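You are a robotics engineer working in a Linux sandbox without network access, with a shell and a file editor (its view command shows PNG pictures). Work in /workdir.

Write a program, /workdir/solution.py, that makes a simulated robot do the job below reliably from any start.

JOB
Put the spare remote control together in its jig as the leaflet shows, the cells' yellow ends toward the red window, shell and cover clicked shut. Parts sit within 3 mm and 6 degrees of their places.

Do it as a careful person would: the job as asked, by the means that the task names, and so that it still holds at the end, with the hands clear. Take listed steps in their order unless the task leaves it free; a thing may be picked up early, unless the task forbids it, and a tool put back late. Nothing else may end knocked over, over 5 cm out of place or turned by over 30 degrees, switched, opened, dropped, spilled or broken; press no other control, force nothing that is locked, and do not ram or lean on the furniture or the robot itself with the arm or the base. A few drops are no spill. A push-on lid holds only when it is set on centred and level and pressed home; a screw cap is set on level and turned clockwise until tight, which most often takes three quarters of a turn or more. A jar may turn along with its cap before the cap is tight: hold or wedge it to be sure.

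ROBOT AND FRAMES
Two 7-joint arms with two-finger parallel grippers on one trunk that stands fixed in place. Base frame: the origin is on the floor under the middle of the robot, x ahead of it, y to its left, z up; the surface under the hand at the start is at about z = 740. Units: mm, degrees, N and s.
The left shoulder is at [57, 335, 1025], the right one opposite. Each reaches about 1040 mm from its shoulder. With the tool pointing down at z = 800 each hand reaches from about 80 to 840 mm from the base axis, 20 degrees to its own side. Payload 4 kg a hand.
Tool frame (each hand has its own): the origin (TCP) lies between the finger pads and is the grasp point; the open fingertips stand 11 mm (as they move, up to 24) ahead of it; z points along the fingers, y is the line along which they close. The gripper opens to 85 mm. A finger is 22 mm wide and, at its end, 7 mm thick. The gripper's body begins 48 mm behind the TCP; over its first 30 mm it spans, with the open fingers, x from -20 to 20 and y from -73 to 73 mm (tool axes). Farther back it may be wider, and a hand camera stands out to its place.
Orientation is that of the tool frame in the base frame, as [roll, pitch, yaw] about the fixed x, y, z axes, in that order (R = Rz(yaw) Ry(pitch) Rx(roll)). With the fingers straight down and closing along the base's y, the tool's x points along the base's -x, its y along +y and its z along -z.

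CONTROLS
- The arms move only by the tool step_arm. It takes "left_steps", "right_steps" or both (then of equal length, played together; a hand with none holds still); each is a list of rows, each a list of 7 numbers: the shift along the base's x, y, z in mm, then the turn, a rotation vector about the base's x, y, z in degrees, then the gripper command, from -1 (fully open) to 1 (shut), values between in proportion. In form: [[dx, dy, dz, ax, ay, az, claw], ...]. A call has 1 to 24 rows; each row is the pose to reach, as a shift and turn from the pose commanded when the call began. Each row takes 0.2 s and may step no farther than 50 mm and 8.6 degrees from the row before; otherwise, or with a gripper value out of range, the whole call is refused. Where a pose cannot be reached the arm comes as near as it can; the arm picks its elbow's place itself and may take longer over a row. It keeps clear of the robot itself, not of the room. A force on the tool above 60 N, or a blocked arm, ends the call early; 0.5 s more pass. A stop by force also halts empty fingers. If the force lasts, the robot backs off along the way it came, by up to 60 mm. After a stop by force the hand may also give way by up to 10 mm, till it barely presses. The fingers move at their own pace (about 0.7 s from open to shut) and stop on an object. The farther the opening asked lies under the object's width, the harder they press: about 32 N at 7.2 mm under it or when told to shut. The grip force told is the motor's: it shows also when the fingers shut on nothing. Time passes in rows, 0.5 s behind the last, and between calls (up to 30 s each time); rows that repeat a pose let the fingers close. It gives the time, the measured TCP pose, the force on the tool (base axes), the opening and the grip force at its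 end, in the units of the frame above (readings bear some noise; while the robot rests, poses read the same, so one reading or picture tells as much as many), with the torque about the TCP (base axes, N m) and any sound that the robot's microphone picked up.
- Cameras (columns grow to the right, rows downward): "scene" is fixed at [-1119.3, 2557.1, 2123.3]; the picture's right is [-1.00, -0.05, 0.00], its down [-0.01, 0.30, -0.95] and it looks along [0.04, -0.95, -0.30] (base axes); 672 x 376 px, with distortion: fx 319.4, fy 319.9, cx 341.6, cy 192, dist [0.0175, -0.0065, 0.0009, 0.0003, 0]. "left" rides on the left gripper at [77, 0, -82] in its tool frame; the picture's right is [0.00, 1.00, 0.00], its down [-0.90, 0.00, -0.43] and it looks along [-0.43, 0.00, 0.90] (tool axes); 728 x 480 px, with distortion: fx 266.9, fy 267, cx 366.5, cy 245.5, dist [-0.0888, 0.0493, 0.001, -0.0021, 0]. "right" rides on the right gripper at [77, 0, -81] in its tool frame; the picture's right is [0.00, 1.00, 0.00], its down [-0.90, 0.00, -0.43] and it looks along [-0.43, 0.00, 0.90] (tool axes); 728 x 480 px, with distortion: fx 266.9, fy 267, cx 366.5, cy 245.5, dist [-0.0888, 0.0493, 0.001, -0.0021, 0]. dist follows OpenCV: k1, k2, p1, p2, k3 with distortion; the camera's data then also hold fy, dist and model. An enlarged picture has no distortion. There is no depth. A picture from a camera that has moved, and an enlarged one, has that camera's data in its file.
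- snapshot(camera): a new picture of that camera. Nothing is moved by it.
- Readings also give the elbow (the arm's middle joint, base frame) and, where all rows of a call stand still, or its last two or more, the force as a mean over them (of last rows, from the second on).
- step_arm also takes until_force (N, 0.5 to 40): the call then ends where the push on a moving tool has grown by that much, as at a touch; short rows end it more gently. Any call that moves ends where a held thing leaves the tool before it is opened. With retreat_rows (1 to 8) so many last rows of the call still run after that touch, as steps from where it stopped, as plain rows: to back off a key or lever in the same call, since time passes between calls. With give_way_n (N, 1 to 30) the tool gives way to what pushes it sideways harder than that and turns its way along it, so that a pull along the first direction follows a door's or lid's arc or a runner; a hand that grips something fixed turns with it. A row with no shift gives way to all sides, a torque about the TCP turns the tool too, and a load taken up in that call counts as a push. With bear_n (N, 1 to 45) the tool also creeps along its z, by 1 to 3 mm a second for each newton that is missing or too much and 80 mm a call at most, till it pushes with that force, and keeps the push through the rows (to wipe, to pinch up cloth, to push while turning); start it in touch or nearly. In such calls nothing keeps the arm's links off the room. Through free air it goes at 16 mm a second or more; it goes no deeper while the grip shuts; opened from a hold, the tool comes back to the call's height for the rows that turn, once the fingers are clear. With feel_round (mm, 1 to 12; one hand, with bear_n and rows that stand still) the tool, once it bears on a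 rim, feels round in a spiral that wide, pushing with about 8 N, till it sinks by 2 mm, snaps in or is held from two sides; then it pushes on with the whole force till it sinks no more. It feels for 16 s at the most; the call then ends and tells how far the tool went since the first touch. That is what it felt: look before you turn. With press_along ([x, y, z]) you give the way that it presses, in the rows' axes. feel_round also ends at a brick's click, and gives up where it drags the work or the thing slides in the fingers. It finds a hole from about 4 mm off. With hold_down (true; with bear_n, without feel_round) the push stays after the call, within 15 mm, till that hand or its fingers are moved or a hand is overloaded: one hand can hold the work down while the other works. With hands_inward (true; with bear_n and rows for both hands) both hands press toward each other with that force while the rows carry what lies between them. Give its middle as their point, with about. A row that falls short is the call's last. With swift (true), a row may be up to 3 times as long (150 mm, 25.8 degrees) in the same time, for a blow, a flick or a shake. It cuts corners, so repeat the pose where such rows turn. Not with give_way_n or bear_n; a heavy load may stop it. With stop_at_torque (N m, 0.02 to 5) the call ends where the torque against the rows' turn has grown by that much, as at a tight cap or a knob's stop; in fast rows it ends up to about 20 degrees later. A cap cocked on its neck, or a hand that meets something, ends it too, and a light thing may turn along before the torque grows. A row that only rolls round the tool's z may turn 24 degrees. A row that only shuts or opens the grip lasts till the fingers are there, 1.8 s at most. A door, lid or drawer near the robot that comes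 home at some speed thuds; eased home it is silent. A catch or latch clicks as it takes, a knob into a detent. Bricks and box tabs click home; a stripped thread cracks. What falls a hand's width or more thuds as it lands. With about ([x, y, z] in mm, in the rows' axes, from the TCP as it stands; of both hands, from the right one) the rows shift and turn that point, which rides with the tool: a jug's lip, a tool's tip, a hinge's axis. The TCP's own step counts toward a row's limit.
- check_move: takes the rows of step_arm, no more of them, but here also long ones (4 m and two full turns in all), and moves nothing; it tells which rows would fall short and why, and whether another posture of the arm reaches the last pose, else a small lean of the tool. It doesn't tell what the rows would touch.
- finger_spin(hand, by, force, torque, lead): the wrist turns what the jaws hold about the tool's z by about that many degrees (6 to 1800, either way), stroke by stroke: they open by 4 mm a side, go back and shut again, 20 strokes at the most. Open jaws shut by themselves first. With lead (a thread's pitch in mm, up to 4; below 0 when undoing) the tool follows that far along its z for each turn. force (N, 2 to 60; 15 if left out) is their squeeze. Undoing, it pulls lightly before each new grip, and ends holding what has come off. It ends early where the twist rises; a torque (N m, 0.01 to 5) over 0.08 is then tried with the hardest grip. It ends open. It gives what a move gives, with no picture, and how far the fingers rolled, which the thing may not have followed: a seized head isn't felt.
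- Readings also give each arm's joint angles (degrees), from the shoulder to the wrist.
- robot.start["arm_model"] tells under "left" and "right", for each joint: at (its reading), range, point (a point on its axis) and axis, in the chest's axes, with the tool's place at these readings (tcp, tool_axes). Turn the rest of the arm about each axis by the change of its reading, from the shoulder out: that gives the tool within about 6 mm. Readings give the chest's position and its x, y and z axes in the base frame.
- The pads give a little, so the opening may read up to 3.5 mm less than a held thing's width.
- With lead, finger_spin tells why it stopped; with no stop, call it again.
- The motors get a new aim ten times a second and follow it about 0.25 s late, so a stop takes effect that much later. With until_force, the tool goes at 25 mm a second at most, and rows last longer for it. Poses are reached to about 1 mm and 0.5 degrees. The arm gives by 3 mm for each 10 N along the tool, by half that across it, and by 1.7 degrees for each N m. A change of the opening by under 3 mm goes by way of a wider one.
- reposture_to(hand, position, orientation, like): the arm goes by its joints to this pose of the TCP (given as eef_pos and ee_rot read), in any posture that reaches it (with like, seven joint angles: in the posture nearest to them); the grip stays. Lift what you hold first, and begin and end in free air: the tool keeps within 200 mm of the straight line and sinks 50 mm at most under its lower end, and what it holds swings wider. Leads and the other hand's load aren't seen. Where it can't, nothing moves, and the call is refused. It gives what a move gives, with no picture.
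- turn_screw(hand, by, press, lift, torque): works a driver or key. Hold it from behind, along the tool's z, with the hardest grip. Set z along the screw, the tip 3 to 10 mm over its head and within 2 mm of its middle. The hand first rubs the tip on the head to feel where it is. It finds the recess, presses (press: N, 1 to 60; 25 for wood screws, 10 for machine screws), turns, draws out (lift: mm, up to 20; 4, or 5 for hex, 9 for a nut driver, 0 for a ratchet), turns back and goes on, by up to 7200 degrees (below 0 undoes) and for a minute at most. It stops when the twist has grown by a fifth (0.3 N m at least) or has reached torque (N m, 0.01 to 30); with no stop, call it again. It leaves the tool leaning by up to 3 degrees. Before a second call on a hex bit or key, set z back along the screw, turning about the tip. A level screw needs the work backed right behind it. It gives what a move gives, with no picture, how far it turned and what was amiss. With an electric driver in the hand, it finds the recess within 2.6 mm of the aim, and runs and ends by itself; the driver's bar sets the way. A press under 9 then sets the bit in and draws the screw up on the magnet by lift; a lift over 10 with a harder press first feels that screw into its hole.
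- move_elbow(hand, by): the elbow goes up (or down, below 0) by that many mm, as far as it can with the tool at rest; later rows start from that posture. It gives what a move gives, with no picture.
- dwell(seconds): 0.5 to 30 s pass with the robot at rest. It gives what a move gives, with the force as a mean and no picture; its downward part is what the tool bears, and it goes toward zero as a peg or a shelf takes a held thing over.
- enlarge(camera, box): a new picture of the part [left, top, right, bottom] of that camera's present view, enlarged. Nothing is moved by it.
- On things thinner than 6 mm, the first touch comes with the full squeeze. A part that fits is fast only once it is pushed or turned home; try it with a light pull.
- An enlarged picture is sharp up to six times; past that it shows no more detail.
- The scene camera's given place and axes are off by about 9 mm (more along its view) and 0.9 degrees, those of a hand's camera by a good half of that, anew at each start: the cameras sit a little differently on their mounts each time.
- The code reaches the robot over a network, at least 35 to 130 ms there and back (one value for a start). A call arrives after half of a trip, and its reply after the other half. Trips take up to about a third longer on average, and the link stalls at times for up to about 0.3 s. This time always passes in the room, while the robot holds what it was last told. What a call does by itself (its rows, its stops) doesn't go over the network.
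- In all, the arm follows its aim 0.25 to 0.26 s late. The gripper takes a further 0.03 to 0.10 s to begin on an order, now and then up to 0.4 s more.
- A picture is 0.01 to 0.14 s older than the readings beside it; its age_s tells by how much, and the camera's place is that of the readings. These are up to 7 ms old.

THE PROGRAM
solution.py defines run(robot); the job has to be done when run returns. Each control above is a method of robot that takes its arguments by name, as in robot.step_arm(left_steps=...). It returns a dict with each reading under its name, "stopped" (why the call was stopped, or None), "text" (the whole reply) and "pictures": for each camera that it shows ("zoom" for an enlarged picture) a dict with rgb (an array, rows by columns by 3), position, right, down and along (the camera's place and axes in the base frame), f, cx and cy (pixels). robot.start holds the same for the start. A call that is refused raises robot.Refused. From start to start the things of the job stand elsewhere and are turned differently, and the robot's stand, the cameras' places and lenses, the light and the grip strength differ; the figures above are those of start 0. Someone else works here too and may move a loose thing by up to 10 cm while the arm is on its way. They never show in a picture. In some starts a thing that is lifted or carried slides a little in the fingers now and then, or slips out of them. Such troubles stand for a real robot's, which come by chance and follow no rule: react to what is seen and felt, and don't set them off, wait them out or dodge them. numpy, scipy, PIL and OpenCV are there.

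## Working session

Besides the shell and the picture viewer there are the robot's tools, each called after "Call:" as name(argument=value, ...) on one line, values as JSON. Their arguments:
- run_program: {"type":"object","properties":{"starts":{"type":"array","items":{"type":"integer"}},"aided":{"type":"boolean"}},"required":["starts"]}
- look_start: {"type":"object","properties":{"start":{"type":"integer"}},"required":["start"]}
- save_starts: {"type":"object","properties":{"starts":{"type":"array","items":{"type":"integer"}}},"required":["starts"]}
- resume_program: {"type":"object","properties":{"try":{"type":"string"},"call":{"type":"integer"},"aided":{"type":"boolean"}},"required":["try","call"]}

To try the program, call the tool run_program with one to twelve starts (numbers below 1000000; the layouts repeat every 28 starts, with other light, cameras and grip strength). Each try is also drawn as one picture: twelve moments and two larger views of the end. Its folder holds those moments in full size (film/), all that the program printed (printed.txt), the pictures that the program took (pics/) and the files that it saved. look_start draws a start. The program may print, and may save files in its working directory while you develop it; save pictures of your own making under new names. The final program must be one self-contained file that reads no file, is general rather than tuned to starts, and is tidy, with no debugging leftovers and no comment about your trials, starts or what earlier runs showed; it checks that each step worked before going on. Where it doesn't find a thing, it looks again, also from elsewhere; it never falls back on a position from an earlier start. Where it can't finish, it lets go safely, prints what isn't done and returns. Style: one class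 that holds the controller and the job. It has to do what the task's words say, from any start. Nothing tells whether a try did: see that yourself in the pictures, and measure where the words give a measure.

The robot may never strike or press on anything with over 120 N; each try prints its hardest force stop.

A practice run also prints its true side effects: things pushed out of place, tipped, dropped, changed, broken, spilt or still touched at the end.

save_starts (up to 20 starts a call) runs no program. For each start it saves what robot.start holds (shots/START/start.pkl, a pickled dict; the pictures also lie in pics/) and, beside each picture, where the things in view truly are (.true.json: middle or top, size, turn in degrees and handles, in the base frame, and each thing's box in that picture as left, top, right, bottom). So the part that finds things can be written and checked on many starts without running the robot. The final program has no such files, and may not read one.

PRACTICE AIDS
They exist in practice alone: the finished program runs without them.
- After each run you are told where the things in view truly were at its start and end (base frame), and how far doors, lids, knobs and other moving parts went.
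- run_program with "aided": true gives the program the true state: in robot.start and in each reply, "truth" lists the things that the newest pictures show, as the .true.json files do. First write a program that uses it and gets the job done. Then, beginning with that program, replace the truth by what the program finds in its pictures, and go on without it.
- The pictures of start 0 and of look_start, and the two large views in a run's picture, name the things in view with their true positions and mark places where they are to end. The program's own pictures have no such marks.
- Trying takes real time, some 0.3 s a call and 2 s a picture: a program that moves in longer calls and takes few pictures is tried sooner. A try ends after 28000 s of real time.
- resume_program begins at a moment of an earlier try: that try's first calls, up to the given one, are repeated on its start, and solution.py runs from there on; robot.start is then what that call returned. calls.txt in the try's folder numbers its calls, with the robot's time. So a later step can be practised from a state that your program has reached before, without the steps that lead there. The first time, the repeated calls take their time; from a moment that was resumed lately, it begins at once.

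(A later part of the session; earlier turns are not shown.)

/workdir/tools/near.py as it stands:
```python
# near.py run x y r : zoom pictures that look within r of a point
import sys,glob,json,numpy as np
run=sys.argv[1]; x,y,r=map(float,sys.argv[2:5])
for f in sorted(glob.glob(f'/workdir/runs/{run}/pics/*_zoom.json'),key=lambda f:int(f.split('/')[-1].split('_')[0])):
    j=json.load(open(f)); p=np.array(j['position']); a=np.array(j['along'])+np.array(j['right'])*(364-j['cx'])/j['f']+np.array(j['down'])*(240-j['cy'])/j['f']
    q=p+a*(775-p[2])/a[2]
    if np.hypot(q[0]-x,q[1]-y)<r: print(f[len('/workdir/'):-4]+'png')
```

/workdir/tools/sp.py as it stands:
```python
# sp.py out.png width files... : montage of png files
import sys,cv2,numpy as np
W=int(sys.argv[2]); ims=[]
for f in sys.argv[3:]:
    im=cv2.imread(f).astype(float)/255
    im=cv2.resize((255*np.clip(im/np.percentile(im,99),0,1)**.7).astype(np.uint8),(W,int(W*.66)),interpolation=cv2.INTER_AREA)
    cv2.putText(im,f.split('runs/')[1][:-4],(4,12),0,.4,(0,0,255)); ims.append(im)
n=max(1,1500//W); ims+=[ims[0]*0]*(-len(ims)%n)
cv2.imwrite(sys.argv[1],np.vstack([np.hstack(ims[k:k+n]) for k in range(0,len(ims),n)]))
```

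View /workdir/runs/040_start154/film.png

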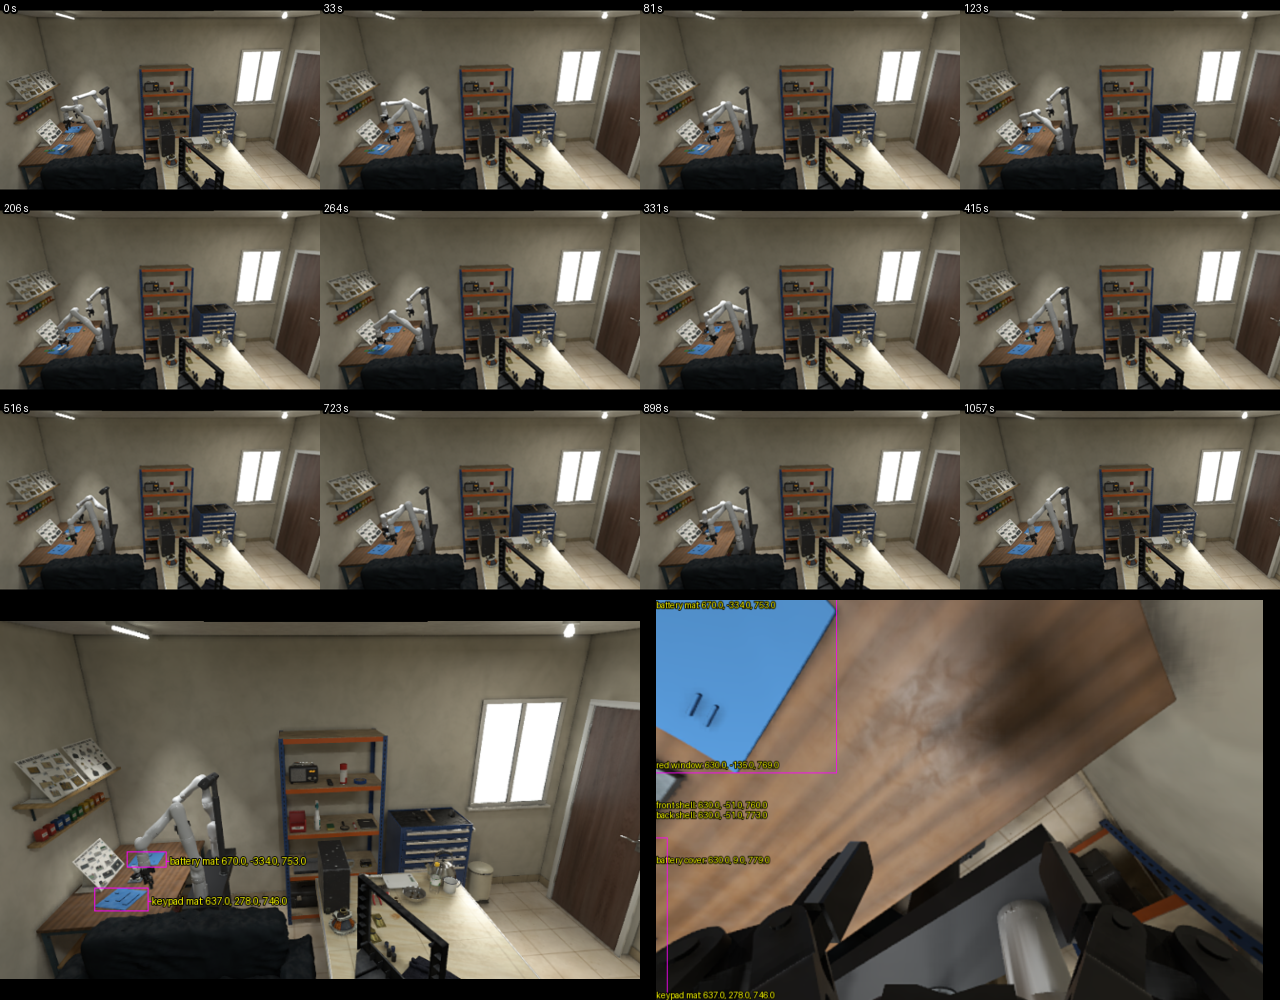

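Call:
run_program(starts=[161,162,163,164,165,166,167])

```text
start 161: the program ran to its end; ended at 1210 s after 531 calls; force stops 0; side effects: none; picture: runs/041_start161/film.png
truly, at the start (base frame, mm): front shell middle [665.0, 347.0, 757.0], turned -94.0 degrees; rubber keypad middle [744.0, 326.0, 757.0], turned -94.0 degrees; green circuit board middle [824.0, 416.0, 757.0], turned -105.0 degrees; red window middle [695.0, -265.0, 755.0], turned -90.0 degrees; spring contact middle [648.0, -304.0, 752.0], turned 37.0 degrees; back shell middle [781.0, -205.0, 757.0], turned 5.0 degrees; battery cell middle [527.0, -214.0, 747.0], turned -35.0 degrees; battery cell middle [787.0, -376.0, 747.0], turned -172.0 degrees; battery cover middle [688.0, -370.0, 747.0], turned 73.0 degrees; battery mat middle [770.0, -230.0, 753.0], turned -90.0 degrees; remote jig middle [730.0, 50.0, 755.0], turned -90.0 degrees; keypad mat middle [745.0, 341.0, 746.0], turned -94.0 degrees
truly, at the end (base frame, mm): front shell middle [730.0, 49.0, 760.0], turned -90.0 degrees; rubber keypad middle [730.0, 34.0, 757.0], turned -90.0 degrees; green circuit board middle [731.0, 53.0, 767.0], turned -90.0 degrees; red window middle [730.0, -35.0, 769.0], turned -90.0 degrees; spring contact middle [731.0, 134.0, 772.0], turned -90.0 degrees; back shell middle [730.0, 49.0, 773.0], turned -90.0 degrees; battery cell middle [721.0, 106.0, 773.0], turned -90.0 degrees; battery cell middle [739.0, 106.0, 773.0], turned -89.0 degrees; battery cover middle [730.0, 109.0, 779.0], turned 91.0 degrees; keypad mat middle [745.0, 341.0, 746.0], turned -94.0 degrees
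The remote control is assembled.

start 162: the program ran to its end; ended at 1563 s after 666 calls; force stops 0; side effects: none; picture: runs/041_start162/film.png
truly, at the start (base frame, mm): front shell middle [586.0, 291.0, 757.0], turned -78.0 degrees; rubber keypad middle [668.0, 292.0, 757.0], turned -78.0 degrees; green circuit board middle [786.0, 401.0, 751.0], turned 115.0 degrees; red window middle [595.0, -315.0, 755.0], turned -90.0 degrees; spring contact middle [435.0, -358.0, 747.0], turned -38.0 degrees; back shell middle [740.0, -227.0, 758.0], turned -85.0 degrees; battery cell middle [677.0, -394.0, 752.0], turned 117.0 degrees; battery cell middle [582.0, -269.0, 752.0], turned 168.0 degrees; battery cover middle [918.0, -392.0, 744.0], turned -64.0 degrees; remote jig middle [630.0, 0.0, 755.0], turned -90.0 degrees; keypad mat middle [665.0, 307.0, 746.0], turned -78.0 degrees; battery mat middle [670.0, -280.0, 753.0], turned -90.0 degrees
truly, at the end (base frame, mm): front shell middle [631.0, -1.0, 760.0], turned -90.0 degrees; rubber keypad middle [631.0, -16.0, 757.0], turned -90.0 degrees; green circuit board middle [631.0, 3.0, 767.0], turned -90.0 degrees; red window middle [631.0, -85.0, 769.0], turned -90.0 degrees; spring contact middle [631.0, 84.0, 772.0], turned -90.0 degrees; back shell middle [631.0, -1.0, 773.0], turned -90.0 degrees; battery cell middle [639.0, 55.0, 773.0], turned -90.0 degrees; battery cell middle [622.0, 55.0, 773.0], turned -90.0 degrees; battery cover middle [631.0, 59.0, 779.0], turned -90.0 degrees; keypad mat middle [665.0, 307.0, 746.0], turned -78.0 degrees; battery mat middle [670.0, -280.0, 753.0], turned -90.0 degrees
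Setback with the spring: it slipped from the fingers
Setback with the spring: it slipped from the fingers
Setback with the spring: it slipped from the fingers
Setback with the first cell: it slipped from the fingers
Setback with the cover: it slipped from the fingers
The remote control is assembled.

start 163: the program ran to its end; ended at 1186 s after 602 calls; force stops 0; side effects: none; picture: runs/041_start163/film.png
truly, at the start (base frame, mm): front shell middle [586.0, 470.0, 757.0], turned -104.0 degrees; rubber keypad middle [660.0, 436.0, 757.0], turned -104.0 degrees; green circuit board middle [738.0, 373.0, 760.0], turned -127.0 degrees; red window middle [595.0, -165.0, 755.0], turned -90.0 degrees; spring contact middle [683.0, 2.0, 749.0], turned -30.0 degrees; back shell middle [805.0, -177.0, 755.0], turned -52.0 degrees; battery cell middle [555.0, -279.0, 747.0], turned -61.0 degrees; battery cell middle [741.0, -23.0, 752.0], turned -2.0 degrees; battery cover middle [520.0, -22.0, 746.0], turned 137.0 degrees; battery mat middle [670.0, -130.0, 753.0], turned -90.0 degrees; remote jig middle [630.0, 150.0, 755.0], turned -90.0 degrees; keypad mat middle [663.0, 451.0, 746.0], turned -104.0 degrees
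truly, at the end (base frame, mm): front shell middle [630.0, 149.0, 760.0], turned -90.0 degrees; rubber keypad middle [630.0, 134.0, 757.0], turned -90.0 degrees; green circuit board middle [631.0, 153.0, 767.0], turned -90.0 degrees; red window middle [631.0, 65.0, 769.0], turned -90.0 degrees; spring contact middle [631.0, 234.0, 772.0], turned -90.0 degrees; back shell middle [630.0, 149.0, 773.0], turned -90.0 degrees; battery cell middle [622.0, 206.0, 773.0], turned -91.0 degrees; battery cell middle [639.0, 206.0, 773.0], turned -90.0 degrees; battery cover middle [630.0, 209.0, 779.0], turned 90.0 degrees; keypad mat middle [663.0, 451.0, 746.0], turned -104.0 degrees; battery mat middle [670.0, -130.0, 753.0], turned -90.0 degrees; remote jig middle [630.0, 150.0, 755.0], turned -90.0 degrees
Setback with the board: it does not sit right
Setback with the board: the board does not go into its place
The remote control is assembled.

start 164: the program ran to its end; ended at 1009 s after 497 calls; force stops 0; side effects: none; picture: runs/041_start164/film.png
truly, at the start (base frame, mm): front shell middle [520.0, 314.0, 757.0], turned -89.0 degrees; rubber keypad middle [600.0, 300.0, 757.0], turned -89.0 degrees; green circuit board middle [659.0, 405.0, 752.0], turned -3.0 degrees; red window middle [525.0, -278.0, 755.0], turned -89.0 degrees; spring contact middle [645.0, -103.0, 747.0], turned -89.0 degrees; back shell middle [645.0, -212.0, 758.0], turned -175.0 degrees; battery cell middle [687.0, -48.0, 747.0], turned 143.0 degrees; battery cell middle [646.0, -404.0, 747.0], turned 140.0 degrees; battery cover middle [458.0, -206.0, 747.0], turned -177.0 degrees; battery mat middle [600.0, -242.0, 753.0], turned -89.0 degrees; keypad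 mat middle [600.0, 316.0, 746.0], turned -89.0 degrees; remote jig middle [580.0, 50.0, 755.0], turned -90.0 degrees; remote leaflet middle [863.0, 77.0, 873.0], turned -91.0 degrees
truly, at the end (base frame, mm): front shell middle [580.0, 49.0, 760.0], turned -90.0 degrees; rubber keypad middle [580.0, 34.0, 757.0], turned -90.0 degrees; green circuit board middle [581.0, 53.0, 767.0], turned -90.0 degrees; red window middle [580.0, -36.0, 769.0], turned -90.0 degrees; spring contact middle [581.0, 134.0, 772.0], turned -90.0 degrees; back shell middle [580.0, 49.0, 773.0], turned -90.0 degrees; battery cell middle [589.0, 106.0, 773.0], turned -90.0 degrees; battery cell middle [572.0, 106.0, 773.0], turned -90.0 degrees; battery cover middle [580.0, 109.0, 779.0], turned -90.0 degrees; keypad mat middle [600.0, 316.0, 746.0], turned -89.0 degrees; battery mat middle [600.0, -242.0, 753.0], turned -89.0 degrees
The remote control is assembled.

start 165: the program ran to its end; ended at 1622 s after 733 calls; force stops 0; side effects: none; picture: runs/041_start165/film.png
truly, at the start (base frame, mm): front shell middle [581.0, 339.0, 757.0], turned -97.0 degrees; rubber keypad middle [659.0, 314.0, 757.0], turned -97.0 degrees; green circuit board middle [783.0, 324.0, 752.0], turned -12.0 degrees; red window middle [596.0, -265.0, 755.0], turned -95.0 degrees; spring contact middle [458.0, -118.0, 747.0], turned -123.0 degrees; back shell middle [816.0, -284.0, 755.0], turned -59.0 degrees; battery cell middle [484.0, -261.0, 747.0], turned 67.0 degrees; battery cell middle [619.0, -78.0, 747.0], turned -8.0 degrees; battery cover middle [681.0, -385.0, 746.0], turned -168.0 degrees; remote jig middle [630.0, 50.0, 755.0], turned -90.0 degrees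; battery mat middle [674.0, -237.0, 753.0], turned -95.0 degrees; keypad mat middle [661.0, 330.0, 746.0], turned -97.0 degrees
truly, at the end (base frame, mm): front shell middle [630.0, 49.0, 760.0], turned -90.0 degrees; rubber keypad middle [630.0, 34.0, 757.0], turned -90.0 degrees; green circuit board middle [630.0, 53.0, 767.0], turned -90.0 degrees; red window middle [630.0, -35.0, 769.0], turned -90.0 degrees; spring contact middle [630.0, 134.0, 772.0], turned -88.0 degrees; back shell middle [630.0, 49.0, 773.0], turned -90.0 degrees; battery cell middle [639.0, 106.0, 773.0], turned -89.0 degrees; battery cell middle [621.0, 106.0, 773.0], turned -90.0 degrees; battery cover middle [630.0, 109.0, 779.0], turned -90.0 degrees; keypad mat middle [661.0, 330.0, 746.0], turned -97.0 degrees; battery mat middle [674.0, -237.0, 753.0], turned -95.0 degrees
Setback with the keypad: it slipped from the fingers
Setback with the keypad: it slipped from the fingers
Setback with the board: it does not sit right
Setback with the back shell: it slipped from the fingers
Setback with the first cell: it slipped from the fingers
The remote control is assembled.

start 166: the program ran to its end; ended at 1393 s after 656 calls; force stops 0; side effects: none; picture: runs/041_start166/film.png
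truly, at the start (base frame, mm): front shell middle [590.0, 430.0, 757.0], turned -90.0 degrees; rubber keypad middle [670.0, 414.0, 757.0], turned -90.0 degrees; green circuit board middle [501.0, 460.0, 747.0], turned -92.0 degrees; red window middle [595.0, -165.0, 755.0], turned -90.0 degrees; spring contact middle [512.0, 37.0, 747.0], turned 86.0 degrees; back shell middle [661.0, -273.0, 754.0], turned 128.0 degrees; battery cell middle [809.0, -24.0, 750.0], turned -42.0 degrees; battery cell middle [534.0, 145.0, 747.0], turned 119.0 degrees; battery cover middle [454.0, -237.0, 744.0], turned 6.0 degrees; keypad mat middle [670.0, 430.0, 746.0], turned -90.0 degrees; remote jig middle [630.0, 150.0, 755.0], turned -90.0 degrees; battery mat middle [670.0, -130.0, 753.0], turned -90.0 degrees
truly, at the end (base frame, mm): front shell middle [630.0, 149.0, 760.0], turned -90.0 degrees; rubber keypad middle [630.0, 134.0, 757.0], turned -90.0 degrees; green circuit board middle [631.0, 153.0, 767.0], turned -90.0 degrees; red window middle [630.0, 65.0, 769.0], turned -90.0 degrees; spring contact middle [631.0, 234.0, 772.0], turned -90.0 degrees; back shell middle [630.0, 149.0, 773.0], turned -90.0 degrees; battery cell middle [622.0, 206.0, 773.0], turned -90.0 degrees; battery cell middle [639.0, 206.0, 773.0], turned -90.0 degrees; battery cover middle [631.0, 209.0, 779.0], turned 90.0 degrees; keypad mat middle [670.0, 430.0, 746.0], turned -90.0 degrees; battery mat middle [670.0, -130.0, 753.0], turned -90.0 degrees; remote jig middle [630.0, 150.0, 755.0], turned -90.0 degrees
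Setback with the window: it slipped from the fingers
Setback with the first cell: it slipped from the fingers
Setback with the second cell: it slipped from the fingers
Setback with the cover: it slipped from the fingers
The remote control is assembled.

start 167: the program ran to its end; ended at 1212 s after 561 calls; force stops 0; side effects: none; picture: runs/041_start167/film.png
truly, at the start (base frame, mm): front shell middle [540.0, 255.0, 757.0], turned -93.0 degrees; rubber keypad middle [619.0, 236.0, 757.0], turned -93.0 degrees; green circuit board middle [776.0, 276.0, 750.0], turned 61.0 degrees; red window middle [544.0, -375.0, 755.0], turned -88.0 degrees; spring contact middle [895.0, -367.0, 747.0], turned 120.0 degrees; back shell middle [594.0, -513.0, 752.0], turned -149.0 degrees; battery cell middle [423.0, -249.0, 747.0], turned -122.0 degrees; battery cell middle [452.0, -150.0, 747.0], turned 12.0 degrees; battery cover middle [681.0, -273.0, 752.0], turned -16.0 degrees; battery mat middle [618.0, -337.0, 753.0], turned -88.0 degrees; remote jig middle [580.0, -50.0, 755.0], turned -90.0 degrees; keypad mat middle [620.0, 251.0, 746.0], turned -93.0 degrees; remote leaflet middle [866.0, -49.0, 873.0], turned -89.0 degrees
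truly, at the end (base frame, mm): front shell middle [580.0, -51.0, 760.0], turned -90.0 degrees; rubber keypad middle [580.0, -66.0, 757.0], turned -89.0 degrees; green circuit board middle [580.0, -47.0, 767.0], turned -90.0 degrees; red window middle [581.0, -135.0, 769.0], turned -90.0 degrees; spring contact middle [579.0, 34.0, 772.0], turned -90.0 degrees; back shell middle [580.0, -51.0, 773.0], turned -90.0 degrees; battery cell middle [571.0, 6.0, 773.0], turned -90.0 degrees; battery cell middle [589.0, 6.0, 773.0], turned -90.0 degrees; battery cover middle [580.0, 9.0, 779.0], turned -89.0 degrees; battery mat middle [618.0, -337.0, 753.0], turned -88.0 degrees; keypad mat middle [620.0, 251.0, 746.0], turned -93.0 degrees
Setback with the spring: the fingers missed the spring
The remote control is assembled.
```

```bash
cd /workdir; cmp solution.py runs/041_start167/solution.py && cmp solution.py runs/039_start147/solution.py && echo same; cp solution.py tmp/solution_041.py; cat runs/0{39,40,41}*/printed.txt | sort | uniq -c | sort -rn
```

```text
same
     21 The remote control is assembled.
      5 Setback with the spring: it slipped from the fingers
      5 Setback with the cover: it slipped from the fingers
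      3 Setback with the first cell: it slipped from the fingers
      2 Setback with the second cell: it slipped from the fingers
      2 Setback with the keypad: it slipped from the fingers
      2 Setback with the board: it does not sit right
      2 Setback with the back shell: it slipped from the fingers
      1 Setback with the window: it slipped from the fingers
      1 Setback with the spring: the fingers missed the spring
      1 Setback with the spring: stopped in row 3 (left hand): the held thing left the tool; the commanded pose is now the measured one
      1 Setback with the spring: it does not sit right
      1 Setback with the front shell: it slipped from the fingers
      1 Setback with the first cell: the fingers missed the first cell
      1 Setback with the first cell: it does not sit right
      1 Setback with the cover: the cover is not where it was
      1 Setback with the board: the board does not go into its place
```

Call:
run_program(starts=[168,169,170,171,172,173,174])

```text
start 168: the program ran to its end; ended at 1100 s after 493 calls; force stops 0; side effects: none; picture: runs/042_start168/film.png
truly, at the start (base frame, mm): front shell middle [626.0, 368.0, 757.0], turned -93.0 degrees; rubber keypad middle [705.0, 348.0, 757.0], turned -93.0 degrees; green circuit board middle [866.0, 402.0, 750.0], turned -49.0 degrees; red window middle [656.0, -210.0, 755.0], turned -89.0 degrees; spring contact middle [680.0, -146.0, 752.0], turned -37.0 degrees; back shell middle [689.0, -333.0, 750.0], turned 5.0 degrees; battery cell middle [522.0, -73.0, 747.0], turned -42.0 degrees; battery cell middle [579.0, 73.0, 747.0], turned -27.0 degrees; battery cover middle [613.0, -146.0, 749.0], turned 120.0 degrees; keypad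 mat middle [706.0, 364.0, 746.0], turned -93.0 degrees; battery mat middle [730.0, -173.0, 753.0], turned -89.0 degrees; remote jig middle [680.0, 100.0, 755.0], turned -90.0 degrees
truly, at the end (base frame, mm): front shell middle [681.0, 100.0, 760.0], turned -90.0 degrees; rubber keypad middle [680.0, 84.0, 757.0], turned -90.0 degrees; green circuit board middle [681.0, 104.0, 767.0], turned -90.0 degrees; red window middle [680.0, 16.0, 769.0], turned -90.0 degrees; spring contact middle [680.0, 184.0, 772.0], turned -91.0 degrees; back shell middle [681.0, 100.0, 773.0], turned -90.0 degrees; battery cell middle [672.0, 156.0, 773.0], turned -90.0 degrees; battery cell middle [689.0, 156.0, 773.0], turned -90.0 degrees; battery cover middle [680.0, 159.0, 779.0], turned 90.0 degrees; keypad mat middle [706.0, 364.0, 746.0], turned -93.0 degrees
The remote control is assembled.

start 169: the program ran to its end; ended at 929 s after 425 calls; force stops 0; side effects: none; picture: runs/042_start169/film.png
truly, at the start (base frame, mm): front shell middle [540.0, 330.0, 757.0], turned -90.0 degrees; rubber keypad middle [620.0, 314.0, 757.0], turned -90.0 degrees; green circuit board middle [760.0, 391.0, 751.0], turned -60.0 degrees; red window middle [545.0, -265.0, 755.0], turned -90.0 degrees; spring contact middle [503.0, -132.0, 752.0], turned -109.0 degrees; back shell middle [741.0, -305.0, 755.0], turned 65.0 degrees; battery cell middle [437.0, -21.0, 747.0], turned 104.0 degrees; battery cell middle [714.0, -51.0, 747.0], turned 17.0 degrees; battery cover middle [569.0, -119.0, 749.0], turned 83.0 degrees; battery mat middle [620.0, -230.0, 753.0], turned -90.0 degrees; keypad mat middle [620.0, 330.0, 746.0], turned -90.0 degrees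; remote jig middle [580.0, 50.0, 755.0], turned -90.0 degrees; remote leaflet middle [869.0, 35.0, 873.0], turned -91.0 degrees
truly, at the end (base frame, mm): front shell middle [580.0, 49.0, 760.0], turned -90.0 degrees; rubber keypad middle [580.0, 34.0, 757.0], turned -90.0 degrees; green circuit board middle [580.0, 52.0, 767.0], turned -90.0 degrees; red window middle [580.0, -35.0, 769.0], turned -90.0 degrees; spring contact middle [581.0, 133.0, 772.0], turned -90.0 degrees; back shell middle [580.0, 49.0, 773.0], turned -90.0 degrees; battery cell middle [572.0, 106.0, 773.0], turned -91.0 degrees; battery cell middle [589.0, 106.0, 773.0], turned -90.0 degrees; battery cover middle [581.0, 109.0, 779.0], turned 90.0 degrees; keypad mat middle [620.0, 330.0, 746.0], turned -90.0 degrees; battery mat middle [620.0, -230.0, 753.0], turned -90.0 degrees
The remote control is assembled.

start 170: the program ran to its end; ended at 1134 s after 492 calls; force stops 0; side effects: none; picture: runs/042_start170/film.png
truly, at the start (base frame, mm): front shell middle [584.0, 271.0, 757.0], turned -85.0 degrees; rubber keypad middle [665.0, 262.0, 757.0], turned -85.0 degrees; green circuit board middle [785.0, 315.0, 756.0], turned -179.0 degrees; red window middle [595.0, -315.0, 755.0], turned -90.0 degrees; spring contact middle [546.0, -102.0, 747.0], turned 53.0 degrees; back shell middle [781.0, -488.0, 750.0], turned 1.0 degrees; battery cell middle [563.0, -376.0, 752.0], turned 10.0 degrees; battery cell middle [768.0, -97.0, 747.0], turned -56.0 degrees; battery cover middle [470.0, -264.0, 744.0], turned -1.0 degrees; battery mat middle [670.0, -280.0, 753.0], turned -90.0 degrees; keypad mat middle [663.0, 278.0, 746.0], turned -85.0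 degrees; remote jig middle [630.0, 0.0, 755.0], turned -90.0 degrees
truly, at the end (base frame, mm): front shell middle [631.0, -1.0, 760.0], turned -90.0 degrees; rubber keypad middle [630.0, -16.0, 757.0], turned -90.0 degrees; green circuit board middle [630.0, 4.0, 767.0], turned -90.0 degrees; red window middle [631.0, -85.0, 769.0], turned -90.0 degrees; spring contact middle [631.0, 84.0, 772.0], turned -90.0 degrees; back shell middle [631.0, -1.0, 773.0], turned -90.0 degrees; battery cell middle [622.0, 56.0, 773.0], turned -90.0 degrees; battery cell middle [640.0, 56.0, 773.0], turned -90.0 degrees; battery cover middle [631.0, 59.0, 779.0], turned -90.0 degrees; keypad mat middle [663.0, 278.0, 746.0], turned -85.0 degrees; battery mat middle [670.0, -280.0, 753.0], turned -90.0 degrees
Setback with the first cell: the first cell is not where it was
The remote control is assembled.

start 171: the program ran to its end; ended at 1172 s after 499 calls; force stops 0; side effects: none; picture: runs/042_start171/film.png
truly, at the start (base frame, mm): front shell middle [614.0, 312.0, 757.0], turned -71.0 degrees; rubber keypad middle [695.0, 323.0, 757.0], turned -71.0 degrees; green circuit board middle [777.0, 456.0, 756.0], turned 57.0 degrees; red window middle [652.0, -267.0, 755.0], turned -90.0 degrees; spring contact middle [539.0, -183.0, 747.0], turned -21.0 degrees; back shell middle [821.0, -302.0, 759.0], turned 140.0 degrees; battery cell middle [573.0, 36.0, 747.0], turned 111.0 degrees; battery cell middle [519.0, 65.0, 747.0], turned 55.0 degrees; battery cover middle [651.0, -339.0, 746.0], turned 13.0 degrees; battery mat middle [727.0, -232.0, 753.0], turned -90.0 degrees; remote jig middle [680.0, 50.0, 755.0], turned -90.0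 degrees; keypad mat middle [690.0, 337.0, 746.0], turned -71.0 degrees
truly, at the end (base frame, mm): front shell middle [680.0, 49.0, 760.0], turned -90.0 degrees; rubber keypad middle [680.0, 34.0, 757.0], turned -90.0 degrees; green circuit board middle [680.0, 53.0, 767.0], turned -90.0 degrees; red window middle [680.0, -35.0, 769.0], turned -91.0 degrees; spring contact middle [681.0, 134.0, 772.0], turned -91.0 degrees; back shell middle [680.0, 49.0, 773.0], turned -90.0 degrees; battery cell middle [672.0, 106.0, 773.0], turned -90.0 degrees; battery cell middle [689.0, 106.0, 773.0], turned -91.0 degrees; battery cover middle [680.0, 109.0, 779.0], turned -90.0 degrees; keypad mat middle [690.0, 337.0, 746.0], turned -71.0 degrees
Setback with the spring: the fingers missed the spring
Setback with the cover: it slipped from the fingers
The remote control is assembled.

start 172: the program ran to its end; ended at 1394 s after 666 calls; force stops 0; side effects: none; picture: runs/042_start172/film.png
truly, at the start (base frame, mm): front shell middle [671.0, 421.0, 757.0], turned -89.0 degrees; rubber keypad middle [751.0, 406.0, 757.0], turned -89.0 degrees; green circuit board middle [857.0, 473.0, 757.0], turned 99.0 degrees; red window middle [704.0, -154.0, 755.0], turned -86.0 degrees; spring contact middle [566.0, 31.0, 747.0], turned -157.0 degrees; back shell middle [856.0, -108.0, 759.0], turned -86.0 degrees; battery cell middle [654.0, -62.0, 752.0], turned -22.0 degrees; battery cell middle [576.0, -103.0, 747.0], turned 5.0 degrees; battery cover middle [598.0, -278.0, 744.0], turned 77.0 degrees; keypad mat middle [751.0, 422.0, 746.0], turned -89.0 degrees; remote jig middle [730.0, 150.0, 755.0], turned -90.0 degrees; battery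 mat middle [776.0, -114.0, 753.0], turned -86.0 degrees
truly, at the end (base frame, mm): front shell middle [730.0, 149.0, 760.0], turned -90.0 degrees; rubber keypad middle [730.0, 134.0, 757.0], turned -90.0 degrees; green circuit board middle [731.0, 153.0, 767.0], turned -90.0 degrees; red window middle [730.0, 65.0, 769.0], turned -90.0 degrees; back shell middle [730.0, 149.0, 773.0], turned -90.0 degrees; battery cell middle [739.0, 205.0, 773.0], turned -90.0 degrees; battery cell middle [722.0, 206.0, 773.0], turned -90.0 degrees; battery cover middle [731.0, 209.0, 779.0], turned 90.0 degrees; keypad mat middle [751.0, 422.0, 746.0], turned -89.0 degrees
Setback with the board: it does not sit right
Setback with the back shell: the back shell does not go into its place
The remote control is assembled.

start 173: the program ran to its end; ended at 1240 s after 544 calls; force stops 0; side effects: none; picture: runs/042_start173/film.png
truly, at the start (base frame, mm): front shell middle [609.0, 298.0, 757.0], turned -101.0 degrees; rubber keypad middle [685.0, 267.0, 757.0], turned -101.0 degrees; green circuit board middle [758.0, 248.0, 760.0], turned 70.0 degrees; red window middle [645.0, -315.0, 755.0], turned -90.0 degrees; spring contact middle [546.0, -121.0, 747.0], turned -27.0 degrees; back shell middle [891.0, -286.0, 753.0], turned -7.0 degrees; battery cell middle [817.0, 20.0, 747.0], turned 60.0 degrees; battery cell middle [593.0, -226.0, 752.0], turned 4.0 degrees; battery cover middle [499.0, -369.0, 744.0], turned -128.0 degrees; keypad mat middle [688.0, 282.0, 746.0], turned -101.0 degrees; remote jig middle [680.0, 0.0, 755.0], turned -90.0 degrees; battery mat middle [720.0, -280.0, 753.0], turned -90.0 degrees
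truly, at the end (base frame, mm): front shell middle [680.0, -1.0, 760.0], turned -90.0 degrees; rubber keypad middle [680.0, -16.0, 757.0], turned -90.0 degrees; green circuit board middle [680.0, 4.0, 767.0], turned -91.0 degrees; red window middle [679.0, -85.0, 769.0], turned -90.0 degrees; spring contact middle [680.0, 84.0, 772.0], turned -90.0 degrees; back shell middle [680.0, 0.0, 773.0], turned -90.0 degrees; battery cell middle [689.0, 56.0, 773.0], turned -90.0 degrees; battery cell middle [671.0, 56.0, 773.0], turned -90.0 degrees; battery cover middle [680.0, 59.0, 779.0], turned -90.0 degrees; keypad mat middle [688.0, 282.0, 746.0], turned -101.0 degrees; battery mat middle [720.0, -280.0, 753.0], turned -90.0 degrees
Setback with the first cell: the first cell is not where it was
The remote control is assembled.

start 174: the program ran to its end; ended at 1476 s after 675 calls; force stops 0; side effects: none; picture: runs/042_start174/film.png
truly, at the start (base frame, mm): front shell middle [590.0, 280.0, 757.0], turned -90.0 degrees; rubber keypad middle [670.0, 264.0, 757.0], turned -90.0 degrees; green circuit board middle [817.0, 326.0, 754.0], turned 27.0 degrees; red window middle [595.0, -315.0, 755.0], turned -90.0 degrees; spring contact middle [489.0, -202.0, 747.0], turned 111.0 degrees; back shell middle [714.0, -209.0, 759.0], turned -143.0 degrees; battery cell middle [517.0, -149.0, 747.0], turned 121.0 degrees; battery cell middle [581.0, -516.0, 747.0], turned 53.0 degrees; battery cover middle [507.0, -398.0, 744.0], turned 97.0 degrees; keypad mat middle [670.0, 280.0, 746.0], turned -90.0 degrees; remote jig middle [630.0, 0.0, 755.0], turned -90.0 degrees; battery mat middle [670.0, -280.0, 753.0], turned -90.0 degrees
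truly, at the end (base frame, mm): front shell middle [631.0, -1.0, 760.0], turned -90.0 degrees; rubber keypad middle [631.0, -16.0, 757.0], turned -90.0 degrees; green circuit board middle [630.0, 3.0, 767.0], turned -90.0 degrees; red window middle [631.0, -85.0, 769.0], turned -90.0 degrees; spring contact middle [631.0, 84.0, 772.0], turned -90.0 degrees; back shell middle [631.0, -1.0, 773.0], turned -90.0 degrees; battery cell middle [622.0, 56.0, 773.0], turned -90.0 degrees; battery cell middle [639.0, 56.0, 773.0], turned -90.0 degrees; battery cover middle [631.0, 59.0, 779.0], turned -90.0 degrees; keypad mat middle [670.0, 280.0, 746.0], turned -90.0 degrees; battery mat middle [670.0, -280.0, 753.0], turned -90.0 degrees
Setback with the keypad: it slipped from the fingers
Setback with the back shell: the back shell does not go into its place
Setback with the first cell: it slipped from the fingers
Setback with the first cell: it slipped from the fingers
The remote control is assembled.
```

```bash
cd /workdir; cmp solution.py runs/042_start174/solution.py && echo same; F=$(python3 tools/near.py 042_start172 730 205 22 | tail -12); python3 tools/sp.py tmp/a.png 370 $F; cat runs/0{39,40,41,42}*/printed.txt | sed -E 's/Setback with the [a-z ]+: //; s/(the (first |second |back |front )?(spring|cell|cover|board|shell|keypad|window))/X/g' | sort | uniq -c | sort -rn; echo tries with slips: $(grep -lE "slipped|left the tool" runs/0{39,40,41,42}*/printed.txt | wc -l); echo tries with any setback: $(grep -l Setback runs/0{39,40,41,42}*/printed.txt | wc -l)
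```

```text
same
     28 The remote control is assembled.
     25 it slipped from the fingers
      5 it does not sit right
      3 the fingers missed X
      3 X is not where it was
      3 X does not go into its place
      1 stopped in row 3 (left hand): the held thing left the tool; the commanded pose is now the measured one
tries with slips: 10
tries with any setback: 17
```

View /workdir/tmp/a.png

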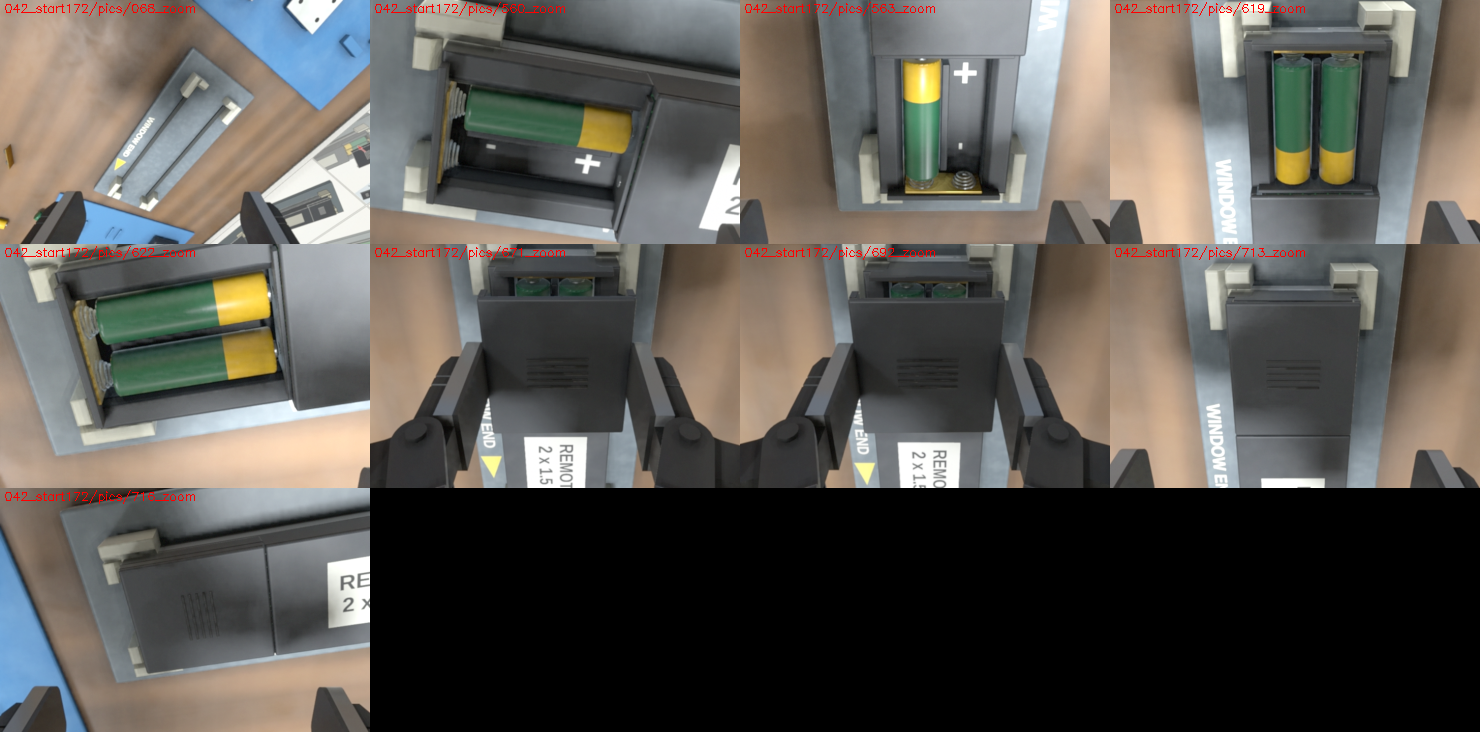

